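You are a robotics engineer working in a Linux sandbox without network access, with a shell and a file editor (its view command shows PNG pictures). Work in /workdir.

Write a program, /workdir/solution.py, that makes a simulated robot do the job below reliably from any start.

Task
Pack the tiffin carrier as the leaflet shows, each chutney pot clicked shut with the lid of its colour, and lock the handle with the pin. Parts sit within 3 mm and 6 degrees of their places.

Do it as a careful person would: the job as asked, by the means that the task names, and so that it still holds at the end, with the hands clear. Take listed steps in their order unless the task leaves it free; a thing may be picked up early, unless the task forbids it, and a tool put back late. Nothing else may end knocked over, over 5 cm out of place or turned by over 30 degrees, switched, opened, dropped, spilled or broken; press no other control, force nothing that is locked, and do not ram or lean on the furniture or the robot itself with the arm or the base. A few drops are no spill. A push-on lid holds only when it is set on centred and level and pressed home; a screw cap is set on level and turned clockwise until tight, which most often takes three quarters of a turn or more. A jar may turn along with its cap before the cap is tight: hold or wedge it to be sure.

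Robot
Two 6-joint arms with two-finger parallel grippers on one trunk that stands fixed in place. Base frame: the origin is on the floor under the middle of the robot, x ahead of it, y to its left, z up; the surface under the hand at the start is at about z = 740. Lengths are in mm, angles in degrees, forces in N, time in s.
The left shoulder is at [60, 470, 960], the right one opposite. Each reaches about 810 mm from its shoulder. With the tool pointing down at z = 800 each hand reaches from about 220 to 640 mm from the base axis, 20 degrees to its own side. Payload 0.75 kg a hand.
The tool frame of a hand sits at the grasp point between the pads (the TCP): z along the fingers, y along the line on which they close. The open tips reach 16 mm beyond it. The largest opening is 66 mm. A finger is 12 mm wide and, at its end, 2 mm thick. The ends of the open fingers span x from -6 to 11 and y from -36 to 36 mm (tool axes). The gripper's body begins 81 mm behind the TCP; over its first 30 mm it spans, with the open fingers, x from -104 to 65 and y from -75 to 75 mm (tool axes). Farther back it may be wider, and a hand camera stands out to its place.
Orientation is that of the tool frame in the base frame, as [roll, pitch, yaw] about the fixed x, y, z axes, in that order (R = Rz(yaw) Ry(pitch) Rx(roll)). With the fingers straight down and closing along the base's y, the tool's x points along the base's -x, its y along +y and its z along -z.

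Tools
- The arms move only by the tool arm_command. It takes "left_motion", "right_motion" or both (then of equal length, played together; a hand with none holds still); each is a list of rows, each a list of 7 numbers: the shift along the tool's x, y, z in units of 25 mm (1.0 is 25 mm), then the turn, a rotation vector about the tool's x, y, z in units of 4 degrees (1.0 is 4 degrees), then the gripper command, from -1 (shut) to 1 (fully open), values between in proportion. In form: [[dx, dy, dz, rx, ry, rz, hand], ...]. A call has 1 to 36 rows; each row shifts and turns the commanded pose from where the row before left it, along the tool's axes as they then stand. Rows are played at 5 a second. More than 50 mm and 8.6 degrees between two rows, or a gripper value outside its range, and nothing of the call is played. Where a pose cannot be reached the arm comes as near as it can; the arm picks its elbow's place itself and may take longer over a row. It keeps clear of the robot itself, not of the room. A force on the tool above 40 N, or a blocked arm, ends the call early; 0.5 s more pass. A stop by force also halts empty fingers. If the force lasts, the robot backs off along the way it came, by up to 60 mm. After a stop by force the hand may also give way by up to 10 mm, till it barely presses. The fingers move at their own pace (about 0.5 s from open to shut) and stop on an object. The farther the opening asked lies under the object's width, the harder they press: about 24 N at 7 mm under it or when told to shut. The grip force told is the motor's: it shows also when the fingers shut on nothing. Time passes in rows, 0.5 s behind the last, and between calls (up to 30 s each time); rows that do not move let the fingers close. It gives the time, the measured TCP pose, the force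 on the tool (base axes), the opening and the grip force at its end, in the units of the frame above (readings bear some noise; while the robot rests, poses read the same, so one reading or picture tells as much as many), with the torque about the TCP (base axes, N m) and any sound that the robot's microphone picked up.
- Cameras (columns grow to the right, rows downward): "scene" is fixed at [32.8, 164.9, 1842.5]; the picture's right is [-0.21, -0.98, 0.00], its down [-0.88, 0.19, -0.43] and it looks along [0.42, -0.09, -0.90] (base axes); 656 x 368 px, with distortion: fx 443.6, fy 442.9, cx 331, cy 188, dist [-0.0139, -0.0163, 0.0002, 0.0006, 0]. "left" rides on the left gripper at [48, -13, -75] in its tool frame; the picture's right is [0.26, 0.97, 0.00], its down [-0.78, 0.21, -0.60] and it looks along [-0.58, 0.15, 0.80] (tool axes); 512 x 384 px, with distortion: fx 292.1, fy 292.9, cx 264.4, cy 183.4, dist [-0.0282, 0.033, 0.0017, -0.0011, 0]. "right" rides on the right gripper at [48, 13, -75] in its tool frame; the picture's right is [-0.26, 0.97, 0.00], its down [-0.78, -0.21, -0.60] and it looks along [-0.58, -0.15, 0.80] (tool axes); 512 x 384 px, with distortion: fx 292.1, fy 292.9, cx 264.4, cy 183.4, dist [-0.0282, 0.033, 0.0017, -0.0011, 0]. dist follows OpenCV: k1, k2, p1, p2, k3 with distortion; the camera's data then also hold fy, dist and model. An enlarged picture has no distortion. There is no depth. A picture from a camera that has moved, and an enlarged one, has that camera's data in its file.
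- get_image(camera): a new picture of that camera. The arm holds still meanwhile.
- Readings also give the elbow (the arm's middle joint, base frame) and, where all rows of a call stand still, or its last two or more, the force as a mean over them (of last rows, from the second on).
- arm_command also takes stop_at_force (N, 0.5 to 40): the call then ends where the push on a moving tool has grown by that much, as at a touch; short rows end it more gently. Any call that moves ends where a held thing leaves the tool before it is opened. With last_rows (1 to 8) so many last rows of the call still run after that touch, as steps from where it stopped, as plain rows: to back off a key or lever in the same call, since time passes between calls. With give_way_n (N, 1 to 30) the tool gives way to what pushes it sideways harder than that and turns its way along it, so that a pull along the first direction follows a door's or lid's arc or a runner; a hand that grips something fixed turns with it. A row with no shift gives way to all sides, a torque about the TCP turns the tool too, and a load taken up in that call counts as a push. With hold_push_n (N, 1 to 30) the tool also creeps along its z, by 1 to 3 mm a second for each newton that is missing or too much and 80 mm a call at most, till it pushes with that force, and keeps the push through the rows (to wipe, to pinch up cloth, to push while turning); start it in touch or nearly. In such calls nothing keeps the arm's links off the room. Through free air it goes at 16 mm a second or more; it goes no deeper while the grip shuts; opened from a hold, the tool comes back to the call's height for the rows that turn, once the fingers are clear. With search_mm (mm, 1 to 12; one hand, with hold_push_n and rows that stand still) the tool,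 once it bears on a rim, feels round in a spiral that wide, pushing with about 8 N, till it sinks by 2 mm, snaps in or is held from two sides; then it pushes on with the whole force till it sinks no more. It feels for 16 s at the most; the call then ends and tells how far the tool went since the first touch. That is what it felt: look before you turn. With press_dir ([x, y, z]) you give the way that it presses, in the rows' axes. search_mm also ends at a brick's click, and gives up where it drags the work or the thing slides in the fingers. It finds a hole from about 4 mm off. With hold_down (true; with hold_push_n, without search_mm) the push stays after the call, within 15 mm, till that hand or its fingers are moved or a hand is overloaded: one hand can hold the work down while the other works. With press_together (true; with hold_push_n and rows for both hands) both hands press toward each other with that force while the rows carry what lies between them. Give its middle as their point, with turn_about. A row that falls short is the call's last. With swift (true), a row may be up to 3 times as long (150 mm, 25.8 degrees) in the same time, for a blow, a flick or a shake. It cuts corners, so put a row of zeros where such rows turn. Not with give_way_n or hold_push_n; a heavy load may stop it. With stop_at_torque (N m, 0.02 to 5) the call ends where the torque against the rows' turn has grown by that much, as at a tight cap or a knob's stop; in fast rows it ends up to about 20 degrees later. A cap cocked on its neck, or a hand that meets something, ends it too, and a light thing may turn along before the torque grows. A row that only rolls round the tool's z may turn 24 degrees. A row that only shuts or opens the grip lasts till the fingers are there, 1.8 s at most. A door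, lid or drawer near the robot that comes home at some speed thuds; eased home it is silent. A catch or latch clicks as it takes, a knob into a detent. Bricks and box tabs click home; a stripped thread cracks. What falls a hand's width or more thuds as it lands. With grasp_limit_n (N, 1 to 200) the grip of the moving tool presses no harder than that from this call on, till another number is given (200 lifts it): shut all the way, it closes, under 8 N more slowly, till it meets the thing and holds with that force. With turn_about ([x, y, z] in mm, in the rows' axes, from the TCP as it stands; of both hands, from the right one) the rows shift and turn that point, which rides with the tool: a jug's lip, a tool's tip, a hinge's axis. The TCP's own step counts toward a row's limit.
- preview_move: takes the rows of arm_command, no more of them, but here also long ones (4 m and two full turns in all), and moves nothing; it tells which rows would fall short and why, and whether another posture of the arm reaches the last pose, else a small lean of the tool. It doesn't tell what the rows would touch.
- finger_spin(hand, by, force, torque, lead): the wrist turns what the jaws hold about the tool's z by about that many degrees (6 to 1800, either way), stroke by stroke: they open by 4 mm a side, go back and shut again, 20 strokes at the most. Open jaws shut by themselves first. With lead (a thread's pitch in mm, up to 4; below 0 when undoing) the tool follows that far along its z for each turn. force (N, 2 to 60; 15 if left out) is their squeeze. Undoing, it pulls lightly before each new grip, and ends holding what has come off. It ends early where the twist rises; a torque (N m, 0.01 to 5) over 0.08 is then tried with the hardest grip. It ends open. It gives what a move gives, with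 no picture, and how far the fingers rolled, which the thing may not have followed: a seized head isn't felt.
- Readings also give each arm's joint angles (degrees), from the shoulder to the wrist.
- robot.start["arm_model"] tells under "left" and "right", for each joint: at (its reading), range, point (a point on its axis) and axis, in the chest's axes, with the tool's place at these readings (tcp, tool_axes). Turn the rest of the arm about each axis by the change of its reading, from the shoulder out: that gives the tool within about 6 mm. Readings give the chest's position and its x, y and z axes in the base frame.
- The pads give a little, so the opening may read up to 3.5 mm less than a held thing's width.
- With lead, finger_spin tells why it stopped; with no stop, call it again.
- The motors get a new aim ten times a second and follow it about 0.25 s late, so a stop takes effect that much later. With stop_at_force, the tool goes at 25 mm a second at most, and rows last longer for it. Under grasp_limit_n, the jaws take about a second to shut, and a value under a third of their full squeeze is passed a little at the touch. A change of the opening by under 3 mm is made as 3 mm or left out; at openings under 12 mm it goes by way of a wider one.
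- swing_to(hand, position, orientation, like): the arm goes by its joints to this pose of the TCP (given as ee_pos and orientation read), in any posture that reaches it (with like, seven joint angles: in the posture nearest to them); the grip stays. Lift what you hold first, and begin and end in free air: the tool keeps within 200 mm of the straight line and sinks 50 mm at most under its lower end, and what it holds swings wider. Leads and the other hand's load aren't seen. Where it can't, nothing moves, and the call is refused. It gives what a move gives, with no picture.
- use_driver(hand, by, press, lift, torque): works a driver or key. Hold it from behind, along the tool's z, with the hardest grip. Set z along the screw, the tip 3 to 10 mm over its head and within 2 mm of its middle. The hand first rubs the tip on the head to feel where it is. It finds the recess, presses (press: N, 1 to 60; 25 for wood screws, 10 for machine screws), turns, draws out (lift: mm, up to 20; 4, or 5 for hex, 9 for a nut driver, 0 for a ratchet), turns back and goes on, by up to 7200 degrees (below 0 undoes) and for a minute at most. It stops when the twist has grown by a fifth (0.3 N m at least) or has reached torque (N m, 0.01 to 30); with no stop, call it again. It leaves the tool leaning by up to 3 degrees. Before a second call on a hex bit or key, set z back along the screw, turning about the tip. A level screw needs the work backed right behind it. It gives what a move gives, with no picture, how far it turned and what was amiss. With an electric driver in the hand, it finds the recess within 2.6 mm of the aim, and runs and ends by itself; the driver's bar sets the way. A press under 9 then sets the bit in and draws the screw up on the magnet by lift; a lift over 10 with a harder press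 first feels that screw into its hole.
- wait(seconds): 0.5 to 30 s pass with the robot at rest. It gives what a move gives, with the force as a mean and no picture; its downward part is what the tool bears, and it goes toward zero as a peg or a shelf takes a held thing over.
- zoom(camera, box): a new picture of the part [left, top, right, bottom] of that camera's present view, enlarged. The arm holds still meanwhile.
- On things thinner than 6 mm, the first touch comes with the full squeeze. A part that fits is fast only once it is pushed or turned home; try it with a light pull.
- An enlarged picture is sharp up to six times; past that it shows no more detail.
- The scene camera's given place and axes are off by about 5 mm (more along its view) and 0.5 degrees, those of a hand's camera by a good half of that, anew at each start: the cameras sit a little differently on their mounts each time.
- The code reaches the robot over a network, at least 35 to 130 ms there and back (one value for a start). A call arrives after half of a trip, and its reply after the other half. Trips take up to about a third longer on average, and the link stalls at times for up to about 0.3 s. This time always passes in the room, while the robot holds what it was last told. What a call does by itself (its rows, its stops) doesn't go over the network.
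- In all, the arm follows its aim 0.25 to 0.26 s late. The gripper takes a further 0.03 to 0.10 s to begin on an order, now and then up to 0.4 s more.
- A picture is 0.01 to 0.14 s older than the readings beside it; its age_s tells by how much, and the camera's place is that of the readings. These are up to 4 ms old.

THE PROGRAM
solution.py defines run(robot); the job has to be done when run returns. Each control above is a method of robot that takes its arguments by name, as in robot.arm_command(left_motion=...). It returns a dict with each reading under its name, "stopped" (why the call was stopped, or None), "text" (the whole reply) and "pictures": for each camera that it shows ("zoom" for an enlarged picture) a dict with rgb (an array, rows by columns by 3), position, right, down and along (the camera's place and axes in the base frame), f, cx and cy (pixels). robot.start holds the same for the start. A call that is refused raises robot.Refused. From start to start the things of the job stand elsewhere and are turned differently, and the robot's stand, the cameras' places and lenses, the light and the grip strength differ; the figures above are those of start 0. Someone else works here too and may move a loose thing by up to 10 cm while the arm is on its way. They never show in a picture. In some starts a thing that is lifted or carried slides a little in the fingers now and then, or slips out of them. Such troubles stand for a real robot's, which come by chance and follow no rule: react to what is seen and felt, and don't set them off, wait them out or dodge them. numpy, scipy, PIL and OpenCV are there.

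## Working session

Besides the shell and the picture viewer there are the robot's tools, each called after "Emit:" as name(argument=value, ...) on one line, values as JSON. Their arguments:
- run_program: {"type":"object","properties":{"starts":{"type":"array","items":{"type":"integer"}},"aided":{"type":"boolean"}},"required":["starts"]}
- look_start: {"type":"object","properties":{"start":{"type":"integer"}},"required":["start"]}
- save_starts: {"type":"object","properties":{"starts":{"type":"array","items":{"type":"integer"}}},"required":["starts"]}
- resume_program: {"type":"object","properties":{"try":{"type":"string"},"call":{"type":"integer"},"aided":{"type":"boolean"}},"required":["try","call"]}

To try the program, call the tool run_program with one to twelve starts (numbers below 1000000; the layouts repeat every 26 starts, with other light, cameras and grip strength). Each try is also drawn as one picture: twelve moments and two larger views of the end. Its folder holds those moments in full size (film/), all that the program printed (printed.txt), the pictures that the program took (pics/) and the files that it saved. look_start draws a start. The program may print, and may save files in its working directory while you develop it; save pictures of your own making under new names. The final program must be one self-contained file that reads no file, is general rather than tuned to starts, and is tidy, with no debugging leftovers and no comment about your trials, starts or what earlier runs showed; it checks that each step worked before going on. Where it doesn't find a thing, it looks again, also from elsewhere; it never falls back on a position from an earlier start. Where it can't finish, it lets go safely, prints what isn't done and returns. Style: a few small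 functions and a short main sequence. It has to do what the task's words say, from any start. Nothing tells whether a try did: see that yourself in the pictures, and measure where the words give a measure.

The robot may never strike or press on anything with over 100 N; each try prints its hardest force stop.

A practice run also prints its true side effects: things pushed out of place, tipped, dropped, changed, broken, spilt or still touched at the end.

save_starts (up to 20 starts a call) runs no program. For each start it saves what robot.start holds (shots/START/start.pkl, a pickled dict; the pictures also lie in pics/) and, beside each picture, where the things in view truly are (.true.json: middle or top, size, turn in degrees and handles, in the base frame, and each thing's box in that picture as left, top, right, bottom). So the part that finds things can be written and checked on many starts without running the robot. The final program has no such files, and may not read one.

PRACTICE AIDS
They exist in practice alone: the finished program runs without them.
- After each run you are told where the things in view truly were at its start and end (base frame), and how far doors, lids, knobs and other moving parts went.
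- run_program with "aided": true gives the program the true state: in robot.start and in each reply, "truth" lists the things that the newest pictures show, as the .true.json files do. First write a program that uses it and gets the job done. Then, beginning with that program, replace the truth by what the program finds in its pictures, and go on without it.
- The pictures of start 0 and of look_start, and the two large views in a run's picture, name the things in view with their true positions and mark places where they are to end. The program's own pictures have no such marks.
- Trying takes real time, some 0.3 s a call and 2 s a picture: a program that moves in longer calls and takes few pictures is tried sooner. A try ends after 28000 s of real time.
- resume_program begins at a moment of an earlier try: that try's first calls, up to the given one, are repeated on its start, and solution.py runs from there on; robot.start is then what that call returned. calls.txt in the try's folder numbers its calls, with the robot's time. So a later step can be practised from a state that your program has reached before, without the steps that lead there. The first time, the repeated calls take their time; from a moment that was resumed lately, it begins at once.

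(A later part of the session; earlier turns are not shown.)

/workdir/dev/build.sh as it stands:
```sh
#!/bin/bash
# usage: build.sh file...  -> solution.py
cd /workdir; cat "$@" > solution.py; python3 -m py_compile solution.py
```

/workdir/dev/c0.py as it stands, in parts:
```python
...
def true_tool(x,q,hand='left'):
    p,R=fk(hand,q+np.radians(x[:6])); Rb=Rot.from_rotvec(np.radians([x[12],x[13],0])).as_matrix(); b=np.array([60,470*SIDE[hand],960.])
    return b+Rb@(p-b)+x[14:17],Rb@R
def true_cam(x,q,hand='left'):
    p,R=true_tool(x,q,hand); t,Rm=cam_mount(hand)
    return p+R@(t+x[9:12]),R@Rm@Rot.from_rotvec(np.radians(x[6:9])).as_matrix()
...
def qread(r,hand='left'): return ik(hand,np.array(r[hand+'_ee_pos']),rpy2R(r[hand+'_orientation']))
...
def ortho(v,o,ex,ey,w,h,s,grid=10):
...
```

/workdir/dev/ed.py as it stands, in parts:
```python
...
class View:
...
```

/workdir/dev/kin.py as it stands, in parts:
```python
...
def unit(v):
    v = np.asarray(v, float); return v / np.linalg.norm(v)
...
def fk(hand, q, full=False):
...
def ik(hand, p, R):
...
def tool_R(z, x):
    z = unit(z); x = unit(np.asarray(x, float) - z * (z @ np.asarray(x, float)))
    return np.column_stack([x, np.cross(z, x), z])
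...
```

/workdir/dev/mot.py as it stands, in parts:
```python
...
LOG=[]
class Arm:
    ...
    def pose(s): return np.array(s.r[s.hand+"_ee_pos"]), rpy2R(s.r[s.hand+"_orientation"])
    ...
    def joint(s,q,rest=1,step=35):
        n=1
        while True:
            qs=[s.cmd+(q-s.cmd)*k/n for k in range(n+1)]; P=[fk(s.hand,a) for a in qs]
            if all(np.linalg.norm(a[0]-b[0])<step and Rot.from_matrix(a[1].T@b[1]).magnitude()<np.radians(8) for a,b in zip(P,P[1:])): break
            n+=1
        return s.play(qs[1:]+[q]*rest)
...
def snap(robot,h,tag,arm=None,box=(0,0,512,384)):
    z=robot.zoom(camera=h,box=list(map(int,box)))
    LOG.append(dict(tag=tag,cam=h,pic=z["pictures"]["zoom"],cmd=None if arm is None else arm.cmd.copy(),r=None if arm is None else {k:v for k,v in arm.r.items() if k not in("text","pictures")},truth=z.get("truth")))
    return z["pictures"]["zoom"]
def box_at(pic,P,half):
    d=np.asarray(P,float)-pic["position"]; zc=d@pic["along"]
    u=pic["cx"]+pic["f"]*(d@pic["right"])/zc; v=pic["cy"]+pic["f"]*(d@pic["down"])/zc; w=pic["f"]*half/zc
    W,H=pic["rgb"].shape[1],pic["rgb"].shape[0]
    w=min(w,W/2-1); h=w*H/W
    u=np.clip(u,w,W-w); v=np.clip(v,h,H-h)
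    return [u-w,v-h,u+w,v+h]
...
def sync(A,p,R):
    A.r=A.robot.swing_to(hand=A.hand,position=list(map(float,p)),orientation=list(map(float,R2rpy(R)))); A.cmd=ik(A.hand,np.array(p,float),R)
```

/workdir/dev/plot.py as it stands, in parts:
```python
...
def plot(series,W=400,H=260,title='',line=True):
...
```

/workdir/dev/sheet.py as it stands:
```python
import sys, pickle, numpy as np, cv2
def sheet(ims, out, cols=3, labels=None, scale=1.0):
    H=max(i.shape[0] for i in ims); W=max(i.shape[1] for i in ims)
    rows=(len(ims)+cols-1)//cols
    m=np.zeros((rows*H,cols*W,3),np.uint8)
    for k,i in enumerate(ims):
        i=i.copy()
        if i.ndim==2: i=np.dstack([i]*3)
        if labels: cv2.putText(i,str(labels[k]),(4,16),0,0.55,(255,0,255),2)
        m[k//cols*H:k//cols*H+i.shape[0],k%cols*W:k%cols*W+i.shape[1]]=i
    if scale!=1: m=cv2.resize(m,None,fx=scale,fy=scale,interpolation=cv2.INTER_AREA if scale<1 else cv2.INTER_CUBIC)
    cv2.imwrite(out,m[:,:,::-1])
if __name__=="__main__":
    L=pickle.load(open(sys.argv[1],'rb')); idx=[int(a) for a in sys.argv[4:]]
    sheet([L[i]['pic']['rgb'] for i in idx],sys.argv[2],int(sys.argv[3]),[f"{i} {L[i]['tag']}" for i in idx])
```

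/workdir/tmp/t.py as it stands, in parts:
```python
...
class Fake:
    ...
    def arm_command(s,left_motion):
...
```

View /workdir/tmp/a.png

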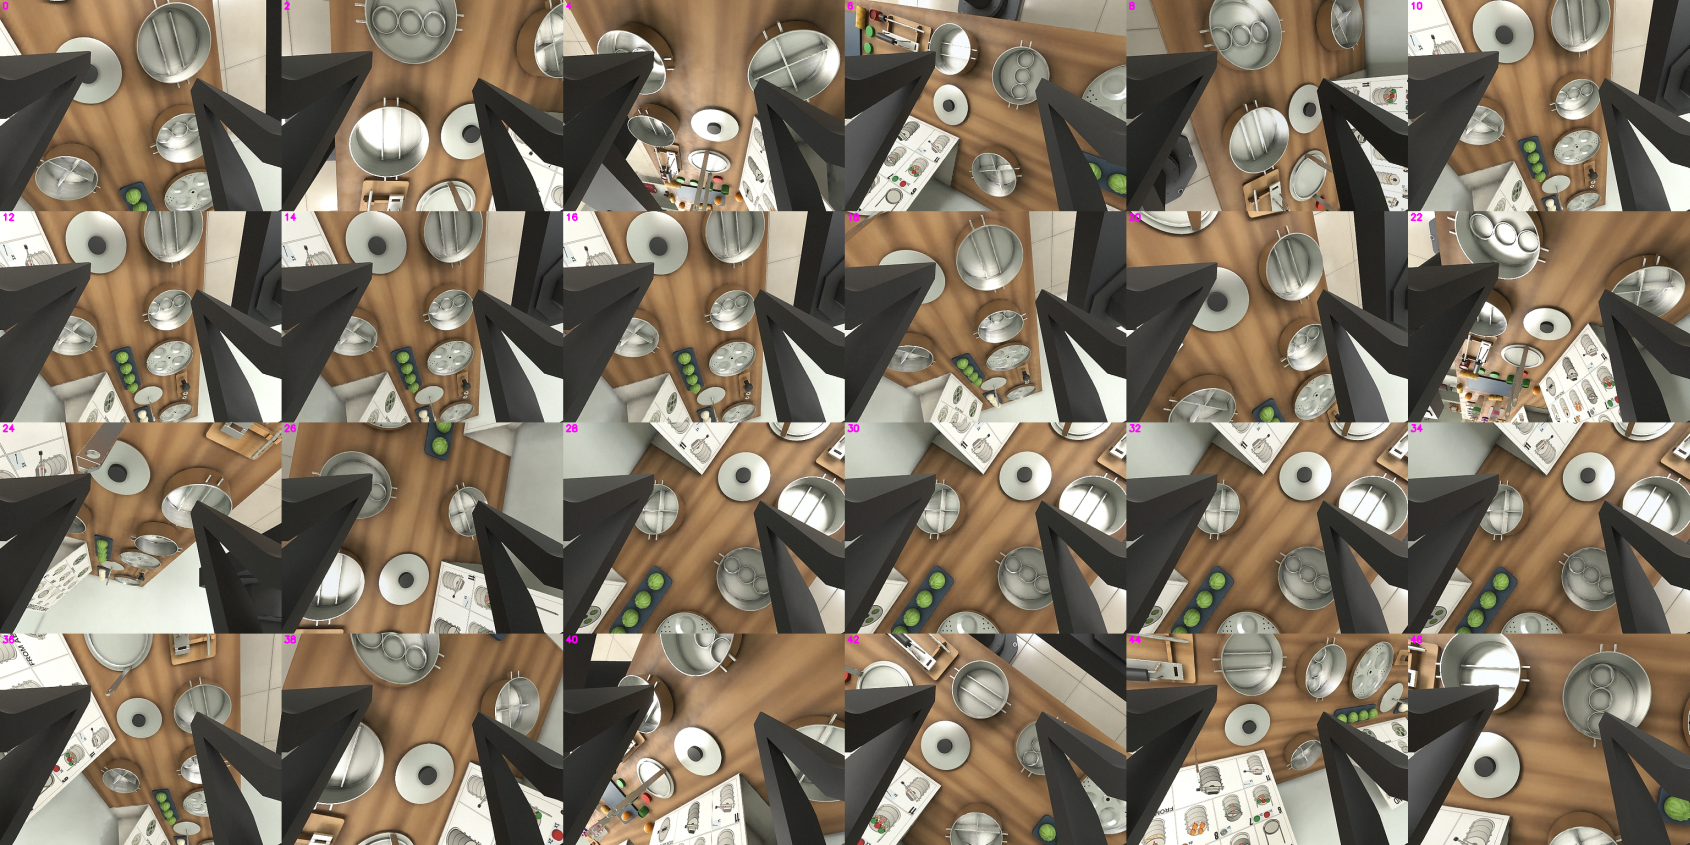

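```bash
cd /workdir; python3 - <<'E'
import pickle,sys; sys.path.insert(0,'dev')
from kin import *
s=pickle.load(open('shots/0/start.pkl','rb'))
m=s['arm_model']['left']; print({k:(v if k!='joints' else [(j['at'],j['range']) for j in v]) for k,v in m.items()} if isinstance(m,dict) else m)
c=np.array([32.8,164.9,1842.5])
for P in ([420,330,1130],[450,400,1250],[500,420,1300],[400,420,1300]):
  P=np.array(P,float); v=unit(P-c)
  for z in ([1,-.3,0],[0.3,-1,0],[0,-1,0],[0,1,0]):
    z=unit(z); z=unit(z-v*(v@z)); q=ik('left',P+z*80,tool_R(z,v)); print(P,z.round(2),None if q is None else np.degrees(q).round(0))
for i in range(13):
    import json,glob
    t=json.load(open(glob.glob(f'shots/{i}/pics/*scene*.true.json')[0]))['things']
    c=[a for a in t if a['name']=='tiffin carrier'][0]; h=[a for a in t if a['name']=='carrying handle'][0]
    x,y,_=c['centre']; print(i,c['centre'][:2],c['yaw'],h['centre'][:2],h['yaw'],round(np.hypot(x-60,y-470)),round(np.hypot(x-60,y-87+470)))
E
```

```text
{'at': [51.64, 15.18, 0.01, 70.75, 0.02, 95.02, 51.44], 'range': [[-175.0, 175.0], [-104.0, 70.0], [0.0, 0.0], [2.0, 178.0], [-175.0, 175.0], [-105.0, 126.0], [-175.0, 175.0]], 'point': [[60.0, 470.0, -48.0], [60.0, 470.0, 0.0], [60.0, 470.0, 0.0], [144.4, 363.3, 273.9], [268.2, 206.9, 288.1], [330.1, 128.7, 295.2], [329.0, 130.0, 190.5]], 'axis': [[0.0, 0.0, -1.0], [0.7841, 0.6206, 0.0], [0.0, 0.0, 0.0], [0.7841, 0.6206, 0.0], [-0.619, 0.7821, -0.071], [0.7841, 0.6206, -0.0004], [0.0105, -0.0127, 0.9999]], 'slides': [False, False, False, False, False, False, False], 'tcp': [328.1, 131.2, 95.5], 'tool_axes': [[-0.9999, 0.0026, 0.0097], [0.0028, 0.9999, 0.0127], [-0.0097, 0.0127, -0.9999]]}
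[ 420.  330. 1130.] [ 0.84 -0.4   0.37] [ -20.   -5.  131. -174.   58. -163.]
[ 420.  330. 1130.] [ 0.31 -0.95 -0.05] [ -5.  -2. 116. -97.  68. 146.]
[ 420.  330. 1130.] [ 0.1  -0.98 -0.18] [ -4.   2. 109. -84.  78. 138.]
[ 420.  330. 1130.] [-0.1   0.98  0.18] [ -35.   23.   88.   86.  131. -137.]
[ 450.  400. 1250.] [ 0.8  -0.47  0.38] [  -3.  -11.  113. -141.   43.  171.]
[ 450.  400. 1250.] [ 0.37 -0.92 -0.11] [  7.  -2.  92. -84.  75. 127.]
[ 450.  400. 1250.] [ 0.18 -0.95 -0.25] [  7.   2.  83. -75.  87. 121.]
[ 450.  400. 1250.] [-0.18  0.95  0.25] [ -24.   18.   73.  107.  124. -118.]
[ 500.  420. 1300.] [ 0.75 -0.52  0.4 ] [   2.   -2.   94. -128.   44.  159.]
[ 500.  420. 1300.] [ 0.38 -0.92 -0.1 ] [  9.   9.  68. -81.  78. 120.]
[ 500.  420. 1300.] [ 0.22 -0.94 -0.25] [  9.  15.  57. -75.  91. 113.]
[ 500.  420. 1300.] [-0.22  0.94  0.25] [ -19.   31.   43.  115.  115. -106.]
[ 400.  420. 1300.] [ 0.82 -0.47  0.33] [   1.  -22.  112. -124.   36.  154.]
[ 400.  420. 1300.] [ 0.4  -0.9  -0.16] [ 11. -11.  91. -79.  79. 116.]
[ 400.  420. 1300.] [ 0.2  -0.93 -0.3 ] [ 11.  -6.  82. -73.  93. 112.]
[ 400.  420. 1300.] [-0.2   0.93  0.3 ] [ -24.    8.   80.  113.  123. -110.]
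0 [545.0, 80.0] -90.0 [410.0, 59.0] -90.0 622 671
1 [511.0, 193.0] -91.0 [371.0, 154.0] -101.0 529 732
2 [487.0, 76.0] -93.0 [350.0, 63.0] -97.0 581 627
3 [481.0, 177.0] -88.0 [339.0, 157.0] -92.0 513 701
4 [559.0, 73.0] -87.0 [405.0, 51.0] -87.0 638 676
5 [507.0, 126.0] -95.0 [361.0, 105.0] -104.0 564 677
6 [482.0, 139.0] -90.0 [360.0, 109.0] -90.0 536 671
7 [482.0, 116.0] -88.0 [357.0, 100.0] -96.0 551 654
8 [479.0, 241.0] -94.0 [344.0, 216.0] -87.0 477 752
9 [508.0, 108.0] -95.0 [364.0, 119.0] -85.0 576 665
10 [527.0, 235.0] -91.0 [384.0, 235.0] -92.0 523 775
11 [545.0, 145.0] -92.0 [423.0, 116.0] -87.0 584 717
12 [539.0, 135.0] -85.0 [410.0, 109.0] -90.0 585 706
```

```bash
cd /workdir; cat > dev/x6.py <<'E'
def run(robot):
    A=Arm(robot,"left"); sc=robot.zoom(camera="scene",box=[0,0,656,368])["pictures"]["zoom"]
    c=np.array(sc["position"]); P=np.array([480.,380,1250])
    v=unit(P-c); z=unit(np.array([0.3,-1,0])); z=unit(z-v*(v@z))
    q=ik("left",P+z*80,tool_R(z,v)); print(np.degrees(q)); q50=q[5]
    q[5]=0
    sync(A,*fk("left",q))
    for g in (1.0,-1.0):
        for a in (range(-180,180,30) if g>0 else (90,0,-90,-180)):
            q[5]=(q50+np.radians(a)+np.pi)%(2*np.pi)-np.pi; A.grip=g
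            if abs(q[5])>np.radians(172): continue
            A.joint(q.copy(),rest=4)
            p,Rr=A.pose()
            snap(robot,"scene",f"g{g}_{a}",A,box_at(sc,p-Rr[:,2]*90,230))
    for g in (1,0.5,0,-0.5,-0.8,-1):
        A.r=robot.arm_command(left_motion=[[0,0,0,0,0,0,g]]*4); print(g,A.r["left_opening"])
        snap(robot,"left",f"f{g}",A)
    pickle.dump(LOG,open("log.pkl","wb"))
E
dev/build.sh dev/kin.py dev/mot.py dev/x6.py
```

```text
(no output)
```

Emit:
run_program(starts=[0], aided=true)

```text
start 0: the program ran to its end; ended at 64 s after 46 calls; force stops 0; side effects: none; picture: runs/011_start0/film.png
truly, at the start (base frame, mm): tiffin carrier middle [545.0, 80.0, 827.0], turned -90.0 degrees; ribbed tin middle [397.0, 255.0, 764.0], turned 171.0 degrees; three well tin middle [407.0, 454.0, 764.0], turned -120.0 degrees; quartered tin middle [625.0, 411.0, 764.0], turned -175.0 degrees; cheela roll middle [712.0, -301.0, 753.0], turned -41.0 degrees; cheela roll middle [521.0, -383.0, 753.0], turned 14.0 degrees; cheela roll middle [503.0, -182.0, 761.0], turned -91.0 degrees; laddoo middle [385.0, -310.0, 764.0], turned -90.0 degrees; laddoo middle [330.0, -128.0, 756.0], turned -4.0 degrees; laddoo middle [555.0, -310.0, 764.0], turned -90.0 degrees; laddoo middle [562.0, -226.0, 764.0], turned -90.0 degrees; green chutney pot middle [493.0, -45.0, 753.0], turned 96.0 degrees; red chutney pot middle [408.0, -68.0, 753.0], turned 149.0 degrees; green chutney pot middle [317.0, -278.0, 753.0], turned 2.0 degrees; tiffin lid middle [562.0, 246.0, 749.0], turned -87.0 degrees; carrying handle middle [410.0, 59.0, 786.0], turned -90.0 degrees
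truly, at the end (base frame, mm): tiffin carrier middle [545.0, 80.0, 827.0], turned -90.0 degrees; ribbed tin middle [397.0, 255.0, 764.0], turned 171.0 degrees; three well tin middle [407.0, 454.0, 764.0], turned -120.0 degrees; quartered tin middle [625.0, 411.0, 764.0], turned -175.0 degrees; cheela roll middle [712.0, -301.0, 753.0], turned -41.0 degrees; cheela roll middle [521.0, -383.0, 753.0], turned 14.0 degrees; cheela roll middle [503.0, -182.0, 761.0], turned -91.0 degrees; laddoo middle [385.0, -310.0, 764.0], turned -90.0 degrees; laddoo middle [330.0, -128.0, 756.0], turned -4.0 degrees; laddoo middle [555.0, -310.0, 764.0], turned -90.0 degrees; laddoo middle [562.0, -226.0, 764.0], turned -90.0 degrees; green chutney pot middle [493.0, -45.0, 753.0], turned 96.0 degrees; red chutney pot middle [408.0, -68.0, 753.0], turned 149.0 degrees; green chutney pot middle [317.0, -278.0, 753.0], turned 2.0 degrees; tiffin lid middle [562.0, 246.0, 749.0], turned -87.0 degrees; carrying handle middle [410.0, 59.0, 786.0], turned -90.0 degrees
[  3.30801896   3.7615277   85.51178772 -85.14250922  73.04452428
 127.62511548]
1 65.6
0.5 49.6
0 32.6
-0.5 16.7
-0.8 7.1
-1 0.0
```

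```bash
cd /workdir; python3 - <<'E'
import sys,pickle; sys.path.insert(0,'dev')
from sheet import sheet
L=pickle.load(open('runs/011_start0/log.pkl','rb')); print(len(L))
sheet([e['pic']['rgb'] for e in L[:16]],'tmp/a.png',4,[e['tag'] for e in L],0.65)
E
```

```text
21
```

View /workdir/tmp/a.png

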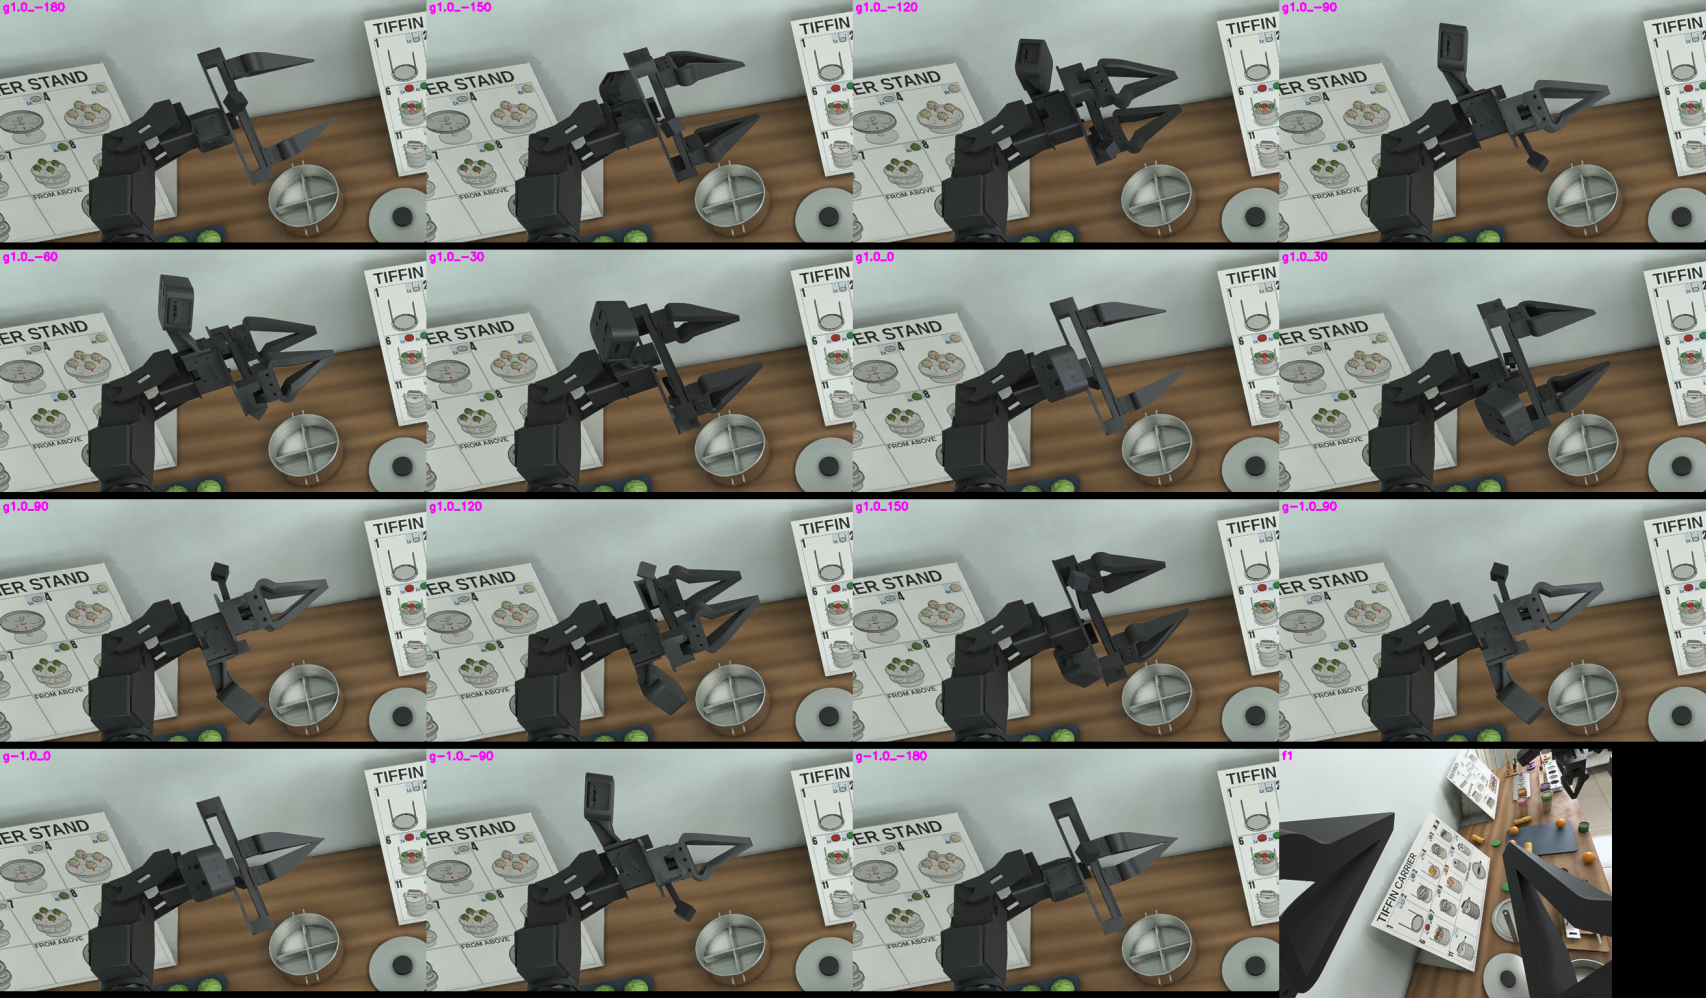

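```bash
cd /workdir; python3 - <<'E'
import sys,pickle; sys.path.insert(0,'dev')
from c0 import *; from sheet import sheet
X=np.load('dev/x0.npy')
L=pickle.load(open('runs/011_start0/log.pkl','rb')); D={e['tag']:e for e in L}
ims=[]
for t,ax in (('g1.0_-90',0),('g1.0_90',0),('g1.0_-180',1),('g-1.0_-180',1)):
    e=D[t]; v=View(e['pic']); p,R=true_tool(X,qread(e['r'])); print(t,((v.t-p)@R).round(0))
    ims.append(ortho(v,p-R[:,2]*100,R[:,2],R[:,ax],130,120,3.3,20))
sheet(ims,'tmp/a.png',2)
E
```

```text
g1.0_-90 [  35. -786. -104.]
g1.0_90 [ -25.  784. -105.]
g1.0_-180 [ 787.   30. -108.]
g-1.0_-180 [ 783.   24. -105.]
```

View /workdir/tmp/a.png

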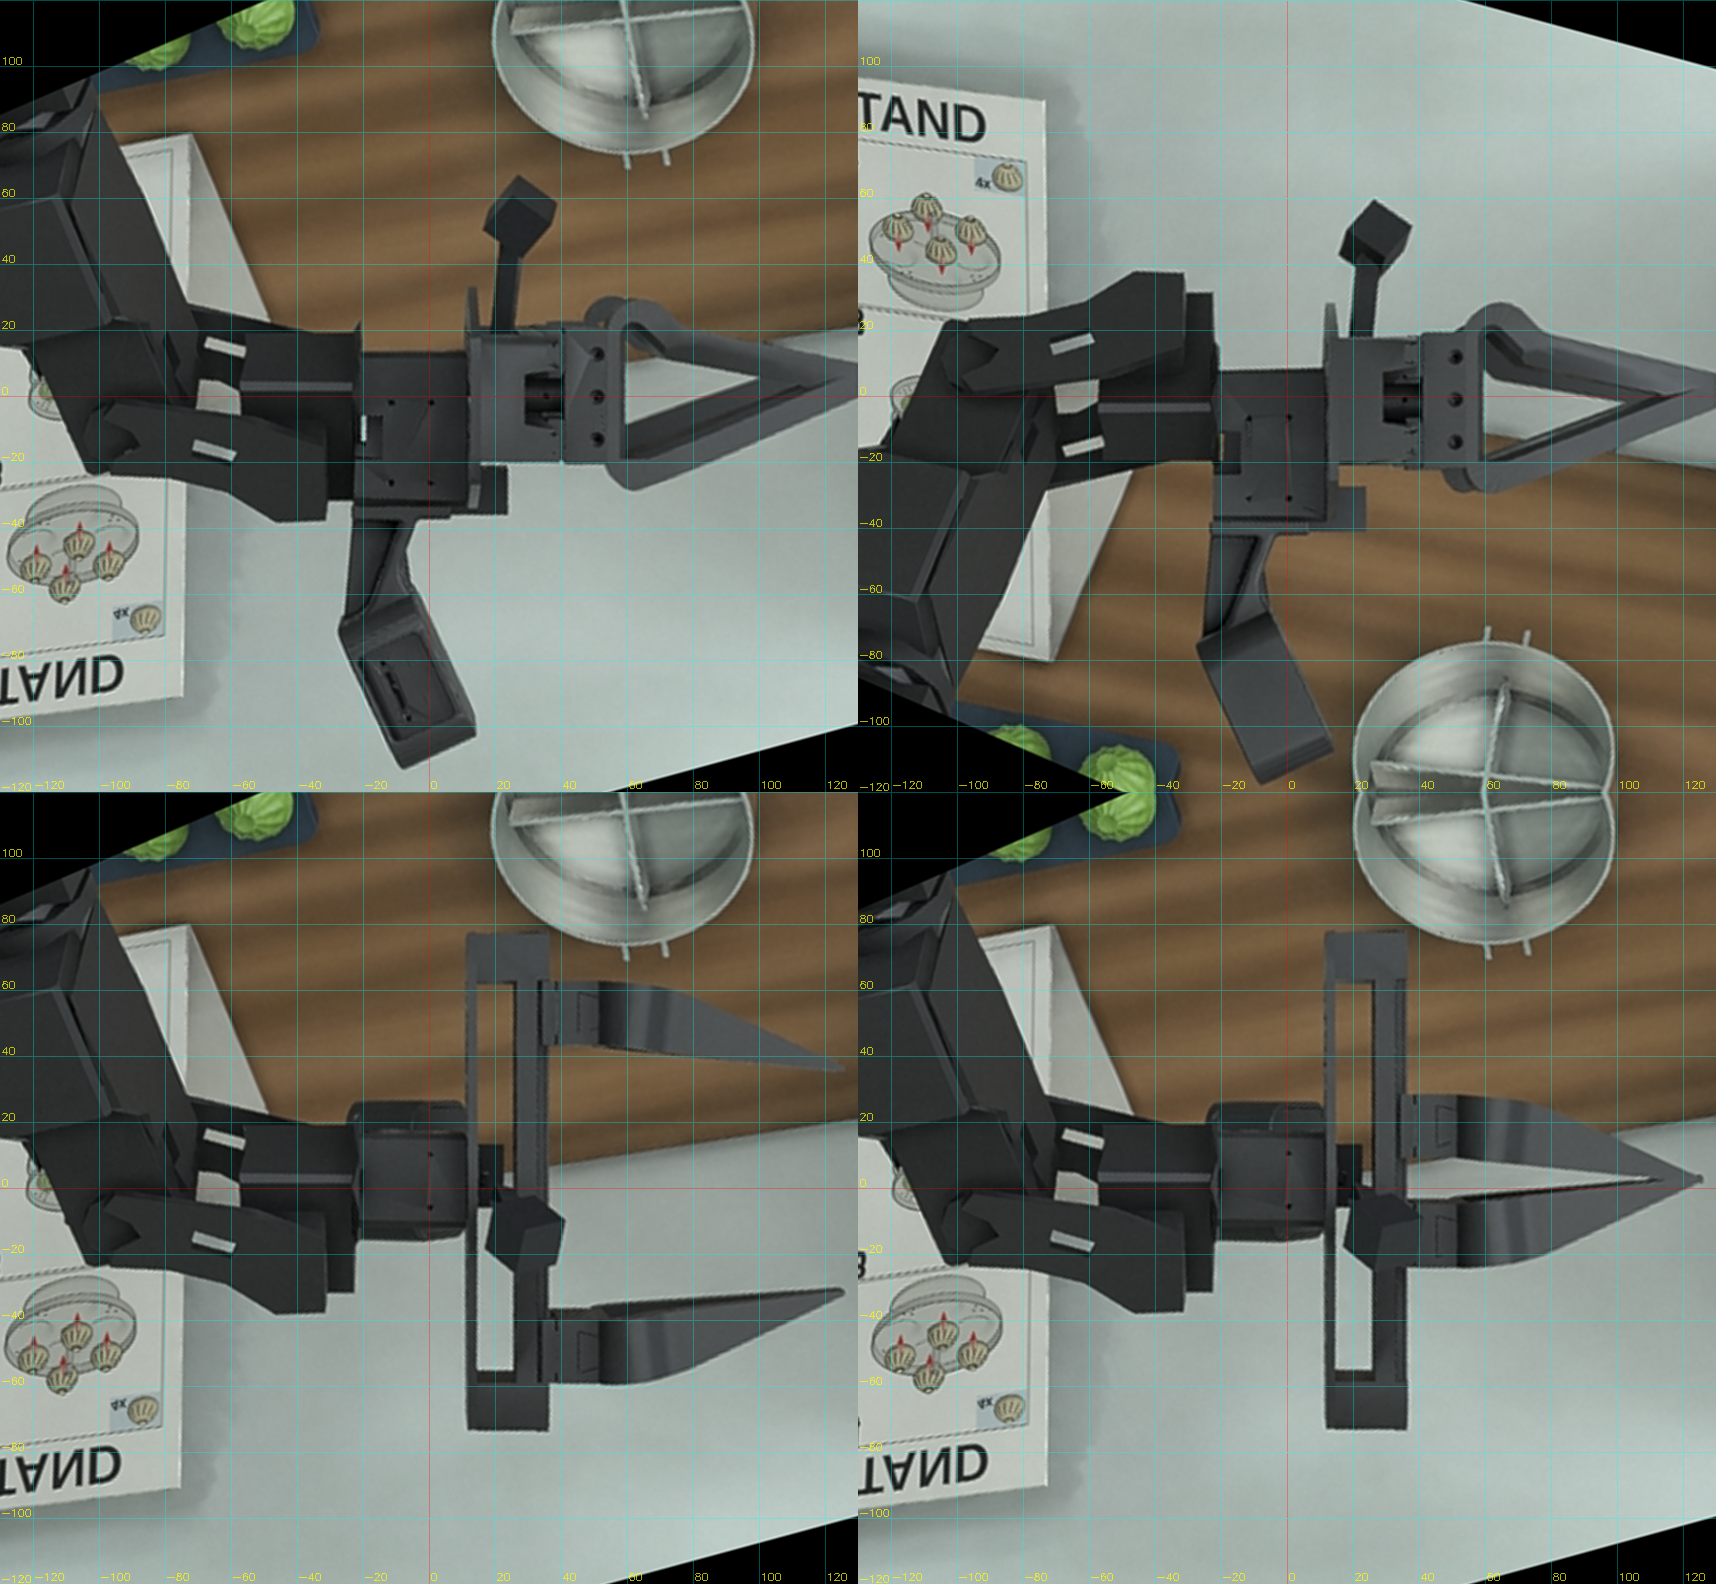

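```bash
cd /workdir; cat dev/x3.py dev/x4.py; head -c 2500 runs/007_start0/printed.txt; echo; head -c 2500 runs/008_start0/printed.txt; ls runs/006_start0 runs/007_start0 runs/008_start0 runs/003_start0; cat dev/plot.py
```

```text
def run(robot):
    rng=np.random.default_rng(1)
    L=Arm(robot,"left")
    for p,o in (([420,280,960],[180,0,150]),([480,150,990],[195,15,110])):
        sync(L,np.array(p,float),rpy2R(o)); q0=L.cmd.copy()
        for j in range(6):
            for d in list(np.arange(1,8)*0.2)+list(1.4-np.arange(1,15)*0.2)+list(-1.4+np.arange(1,8)*0.2):
                q=q0.copy(); q[j]+=np.radians(d); L.play([q])
    for k in range(60):
        q=q0+np.radians(np.clip(rng.normal(0,1,6),-1.5,1.5)*rng.choice([0.5,1.0,2]))*[1,.5,.5,1,1,1]
        L.joint(q,rest=0); L.play([q,q]); 
    pickle.dump(L.trace,open("trace.pkl","wb"))
def run(robot):
    rng=np.random.default_rng(1)
    L=Arm(robot,"left"); out=[]
    sync(L,np.array([420,280,1000.]),rpy2R([180,0,150])); q0=L.cmd.copy()
    A=np.radians([0.4,1.0,0.6,0.6,0.6,0.6])
    for k in range(14):
        for cfg in ((0,4,0),(1,8,0.3),(1.5,8,0.3),(1.5,16,0.3),(2.2,16,0.2),(1.2,8,1.0),(1.5,30,0.3)):
            q=q0+np.radians(rng.uniform(-1.5,1.5,6))
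            L.joint(q,rest=0); e0=L.q()-q
            g,n,end=cfg
            S=np.array([1,1,-1,1,1,1])
            L.play([q+S*A*g*(1-(1-end)*i/(n-1))*(-1)**i for i in range(n)]+[q])
            out.append((cfg,q,e0,(L.trace[-1][1]+L.trace[-1][2])/2-q,L.pose()[0]-fk("left",q)[0]))
    pickle.dump(out,open("out.pkl","wb"))

runs/003_start0:
calls.txt
film
film.png
pics
printed.txt
solution.py

runs/006_start0:
calls.txt
film
film.png
pics
printed.txt
solution.py

runs/007_start0:
calls.txt
film
film.png
pics
printed.txt
solution.py
trace.pkl

runs/008_start0:
calls.txt
film
film.png
out.pkl
pics
printed.txt
solution.py
import numpy as np, cv2
def plot(series,W=400,H=260,title='',line=True):
    im=np.full((H,W,3),255,np.uint8)
    xs=np.concatenate([s[0] for s in series]); ys=np.concatenate([s[1] for s in series])
    x0,x1,y0,y1=xs.min(),xs.max(),ys.min(),ys.max(); x1+=1e-9;y1+=1e-9
    f=lambda x,y:(int(40+(x-x0)/(x1-x0)*(W-50)),int(H-20-(y-y0)/(y1-y0)*(H-40)))
    cols=[(200,0,0),(0,130,0),(0,0,220),(200,120,0),(150,0,150),(0,150,150)]
    if y0<0<y1: cv2.line(im,f(x0,0),f(x1,0),(200,200,200))
    if x0<0<x1: cv2.line(im,f(0,y0),f(0,y1),(200,200,200))
    for k,(x,y) in enumerate(series):
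        P=[f(a,b) for a,b in zip(x,y)]
        for a in P: cv2.circle(im,a,2,cols[k%6],-1)
        if line:
            for a,b in zip(P,P[1:]): cv2.line(im,a,b,cols[k%6])
    for t,p in ((f'{y1:.2f}',(0,22)),(f'{y0:.2f}',(0,H-22)),(f'{x0:.2f}',(35,H-5)),(f'{x1:.2f}',(W-50,H-5)),(title,(60,12))): cv2.putText(im,t,p,0,0.4,(0,0,0))
    return im
```

```bash
cd /workdir; python3 - <<'E'
import sys,pickle; sys.path.insert(0,'dev')
from plot import *; from sheet import sheet
ims=[]
for j in range(6):
    S=[]
    for r in ('007_start0','007_start3'):
        T=pickle.load(open(f'runs/{r}/trace.pkl','rb'))
        for b in (0,1):
            t=T[b*168+j*28:b*168+j*28+28]
            c=np.degrees([a[0][j] for a in t]); m=np.degrees([a[2][j] for a in t]); S.append((c-c[-1],m-c[-1]))
    ims.append(plot(S,520,380,f'j{j}'))
sheet(ims,'tmp/a.png',3)
E
```

```text
(no output)
```

View /workdir/tmp/a.png

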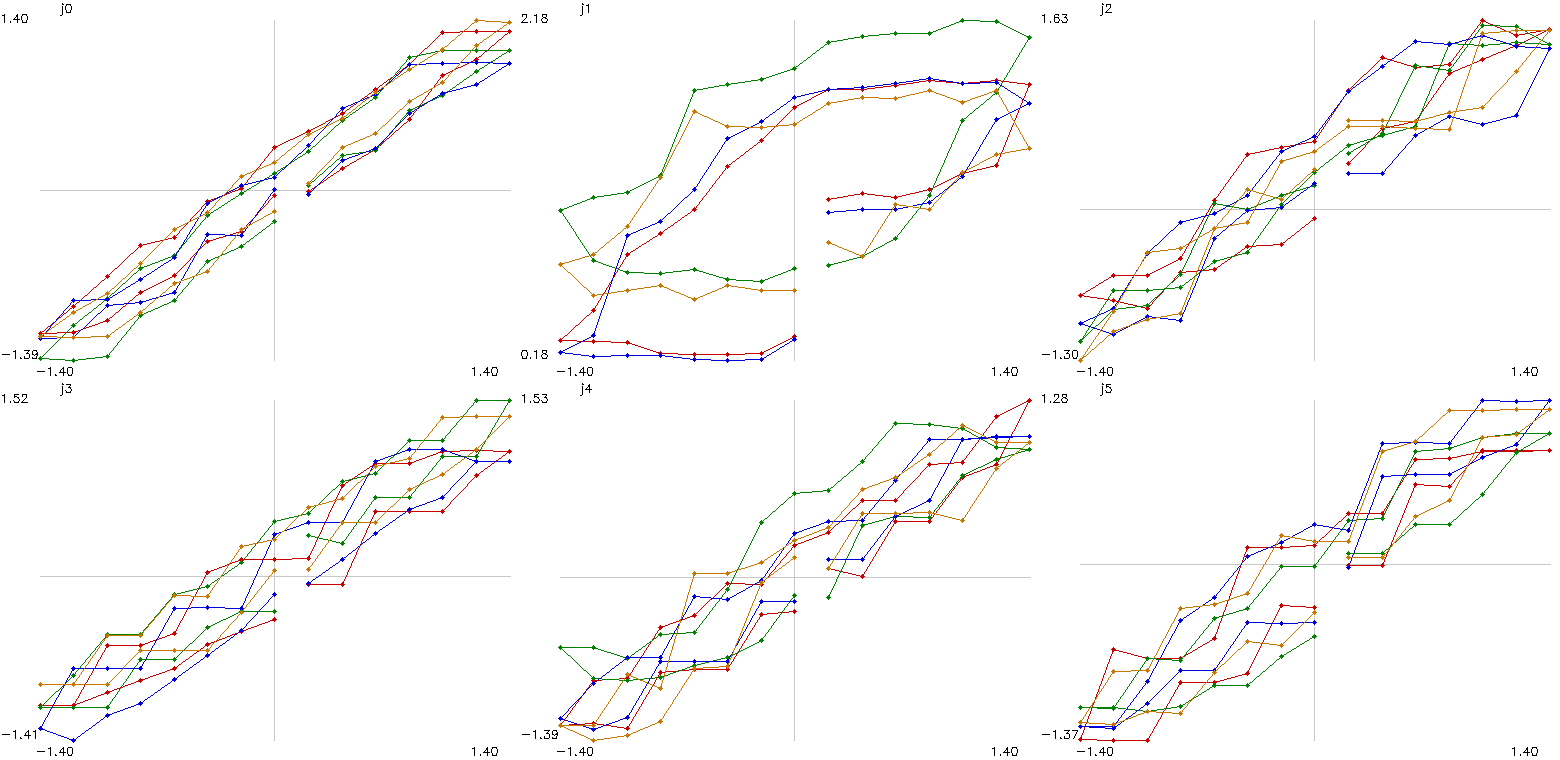

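```bash
cd /workdir; cat > dev/sift1.py <<'E'
import sys,pickle,time; sys.path.insert(0,'/workdir/dev')
from c0 import *
np.set_printoptions(suppress=True,precision=2,linewidth=200)
def feats(rgb):
    g=cv2.cvtColor(rgb,cv2.COLOR_RGB2GRAY); m=np.full(g.shape,255,np.uint8)
    cv2.fillPoly(m,[np.array([[0,85],[185,85],[180,140],[50,384],[0,384]]),np.array([[335,115],[512,200],[512,384],[385,384],[335,170]])],0)
    k,d=cv2.SIFT_create(1500,contrastThreshold=0.015,enable_precise_upscale=True).detectAndCompute(g,m)
    d=np.sqrt(d/d.sum(1,keepdims=True))
    return np.array([a.pt for a in k]),d
def pairs(L):
    F=[feats(e['pic']['rgb']) for e in L]; V=[View(e['pic']) for e in L]; I=[];J=[];A=[];B=[]
    for i in range(len(L)):
        for j in range(i):
            S=F[i][1]@F[j][1].T; b=S.argmax(1); top=np.partition(S,-2,axis=1)[:,-2:]
            ok=(2-2*top[:,1]<0.55*(2-2*top[:,0]))&(S.argmax(0)[b]==np.arange(len(b)))
            n=ok.sum()
            if n<5: continue
            I+=[i]*n; J+=[j]*n; A.append((F[i][0][ok]-V[i].c)/V[i].f); B.append((F[j][0][b[ok]]-V[j].c)/V[j].f)
    return np.array(I),np.array(J),np.concatenate(A),np.concatenate(B)
def calib(L,hand='left'):
    I,J,A,B=pairs(L); Q=[qread(e['r'],hand) for e in L]
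    sig=np.array([1,.7,.7,2.5,2,2,.4,.4,.4,3,3,3,1e-3,1e-3,1e-3,1e-3,1e-3,0.007])
    def epi(x):
        C=[true_cam(x,q,hand) for q in Q]; T=np.array([c[0] for c in C]); R=np.array([c[1] for c in C])
        a=np.einsum('nij,nj->ni',R[I],np.c_[A/(1+x[17]),np.ones(len(A))]); b=np.einsum('nij,nj->ni',R[J],np.c_[B/(1+x[17]),np.ones(len(A))])
        t=T[J]-T[I]; na,nb=np.cross(t,a),np.cross(t,b)
        la=np.einsum('nji,nj->ni',R[J],na)[:,:2]; lb=np.einsum('nji,nj->ni',R[I],nb)[:,:2]
        return 291*np.sum(na*b,1)/np.sqrt((la**2).sum(1)+(lb**2).sum(1))
    x=np.zeros(18)
    for s in (20,10,5,2.5,1.2,0.6,0.6,0.4,0.4):
        for it in range(2):
            r=epi(x); Jc=np.array([(epi(x+d)-r)*100 for d in np.diag(sig)/100]).T
            w=1/(1+(r/s)**2)**2/s**2/4
            H=Jc.T@(Jc*w[:,None])+np.eye(18); x=x-sig*np.linalg.solve(H,Jc.T@(w*r)+x/sig)
    r=epi(x); return x,sig*np.sqrt(np.diag(np.linalg.inv(H))),len(r),np.mean(abs(r)<1),np.median(abs(r))
if __name__=="__main__":
  for st in (0,2,7):
    L=[e for e in pickle.load(open(f'runs/005_start{st}/log.pkl','rb')) if e['tag'][0]=='v']
    if st==0: print(np.load('dev/x0.npy'))
    for sub in (L[:16],L[16:32],L[32:48],L):
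        t=time.time(); x,s,*o=calib(sub); print(st,x[:12],round(x[17]*100,2),np.array(o),round(time.time()-t,1))
    print('  ',s[:12])
E
python3 dev/sift1.py
```

```text
[-0.67 -0.55 -0.21  2.46  2.18 -2.22  0.24  0.09  0.06  3.91 -1.63 -7.79  0.37  0.67  6.35 -2.71  0.67]
0 [-0.   -0.48 -0.38  2.44  2.3  -2.28  0.12  0.23  0.08  0.8  -0.88 -3.47] -0.58 [2351.      0.61    0.56] 1.8
0 [ 0.   -0.47 -0.11  2.5   2.06 -2.16  0.07  0.22  0.06  2.37 -0.68 -4.45] -0.15 [2208.      0.6     0.53] 1.7
0 [ 0.   -0.64 -0.15  2.45  2.15 -2.25  0.09  0.25  0.08  2.26 -1.15 -4.96] -0.33 [2201.      0.61    0.6 ] 1.7
0 [-0.   -0.51 -0.2   2.47  2.15 -2.25  0.09  0.24  0.08  2.46 -1.33 -5.3 ] -0.1 [21078.       0.59     0.62] 7.5
   [1.   0.03 0.03 0.   0.02 0.39 0.02 0.23 0.31 0.25 0.36 0.28]
2 [ 0.    0.1   0.13  1.77  0.3  -0.01  0.42  0.21  0.12  3.37  1.32 -2.5 ] 0.05 [1705.      0.57    0.7 ] 1.4
2 [-0.   -0.    0.16  1.79  0.33 -0.07  0.38  0.17  0.09  2.27  1.61 -0.37] -0.1 [1387.      0.47    1.19] 1.5
2 [ 0.    0.04  0.15  1.8   0.32 -0.01  0.36  0.19  0.11  2.77  1.27 -1.38] 0.12 [1438.      0.54    0.8 ] 1.5
2 [ 0.    0.08  0.12  1.79  0.32  0.02  0.41  0.17  0.09  3.42  1.57 -2.41] 0.31 [15662.       0.53     0.87] 6.5
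   [1.   0.04 0.03 0.01 0.02 0.39 0.01 0.23 0.31 0.22 0.37 0.26]
7 [-0.   -0.1   0.22 -2.59  1.25  2.21  0.17  0.12  0.17 -0.41  1.47  0.25] 0.36 [1347.      0.57    0.7 ] 1.8
7 [ 0.    0.02  0.14 -2.6   1.16  2.22  0.19  0.11  0.16 -0.35  1.59  0.69] 0.13 [1635.      0.6     0.65] 1.4
7 [ 0.   -0.07  0.2  -2.61  1.25  2.08  0.15  0.07  0.14 -0.45  1.29  0.73] -0.1 [1810.      0.64    0.53] 1.4
7 [-0.    0.08  0.11 -2.61  1.24  2.12  0.15  0.08  0.15 -0.22  1.26  0.33] 0.24 [16664.       0.6      0.64] 6.0
   [1.   0.05 0.03 0.   0.02 0.39 0.02 0.23 0.31 0.25 0.35 0.28]
```

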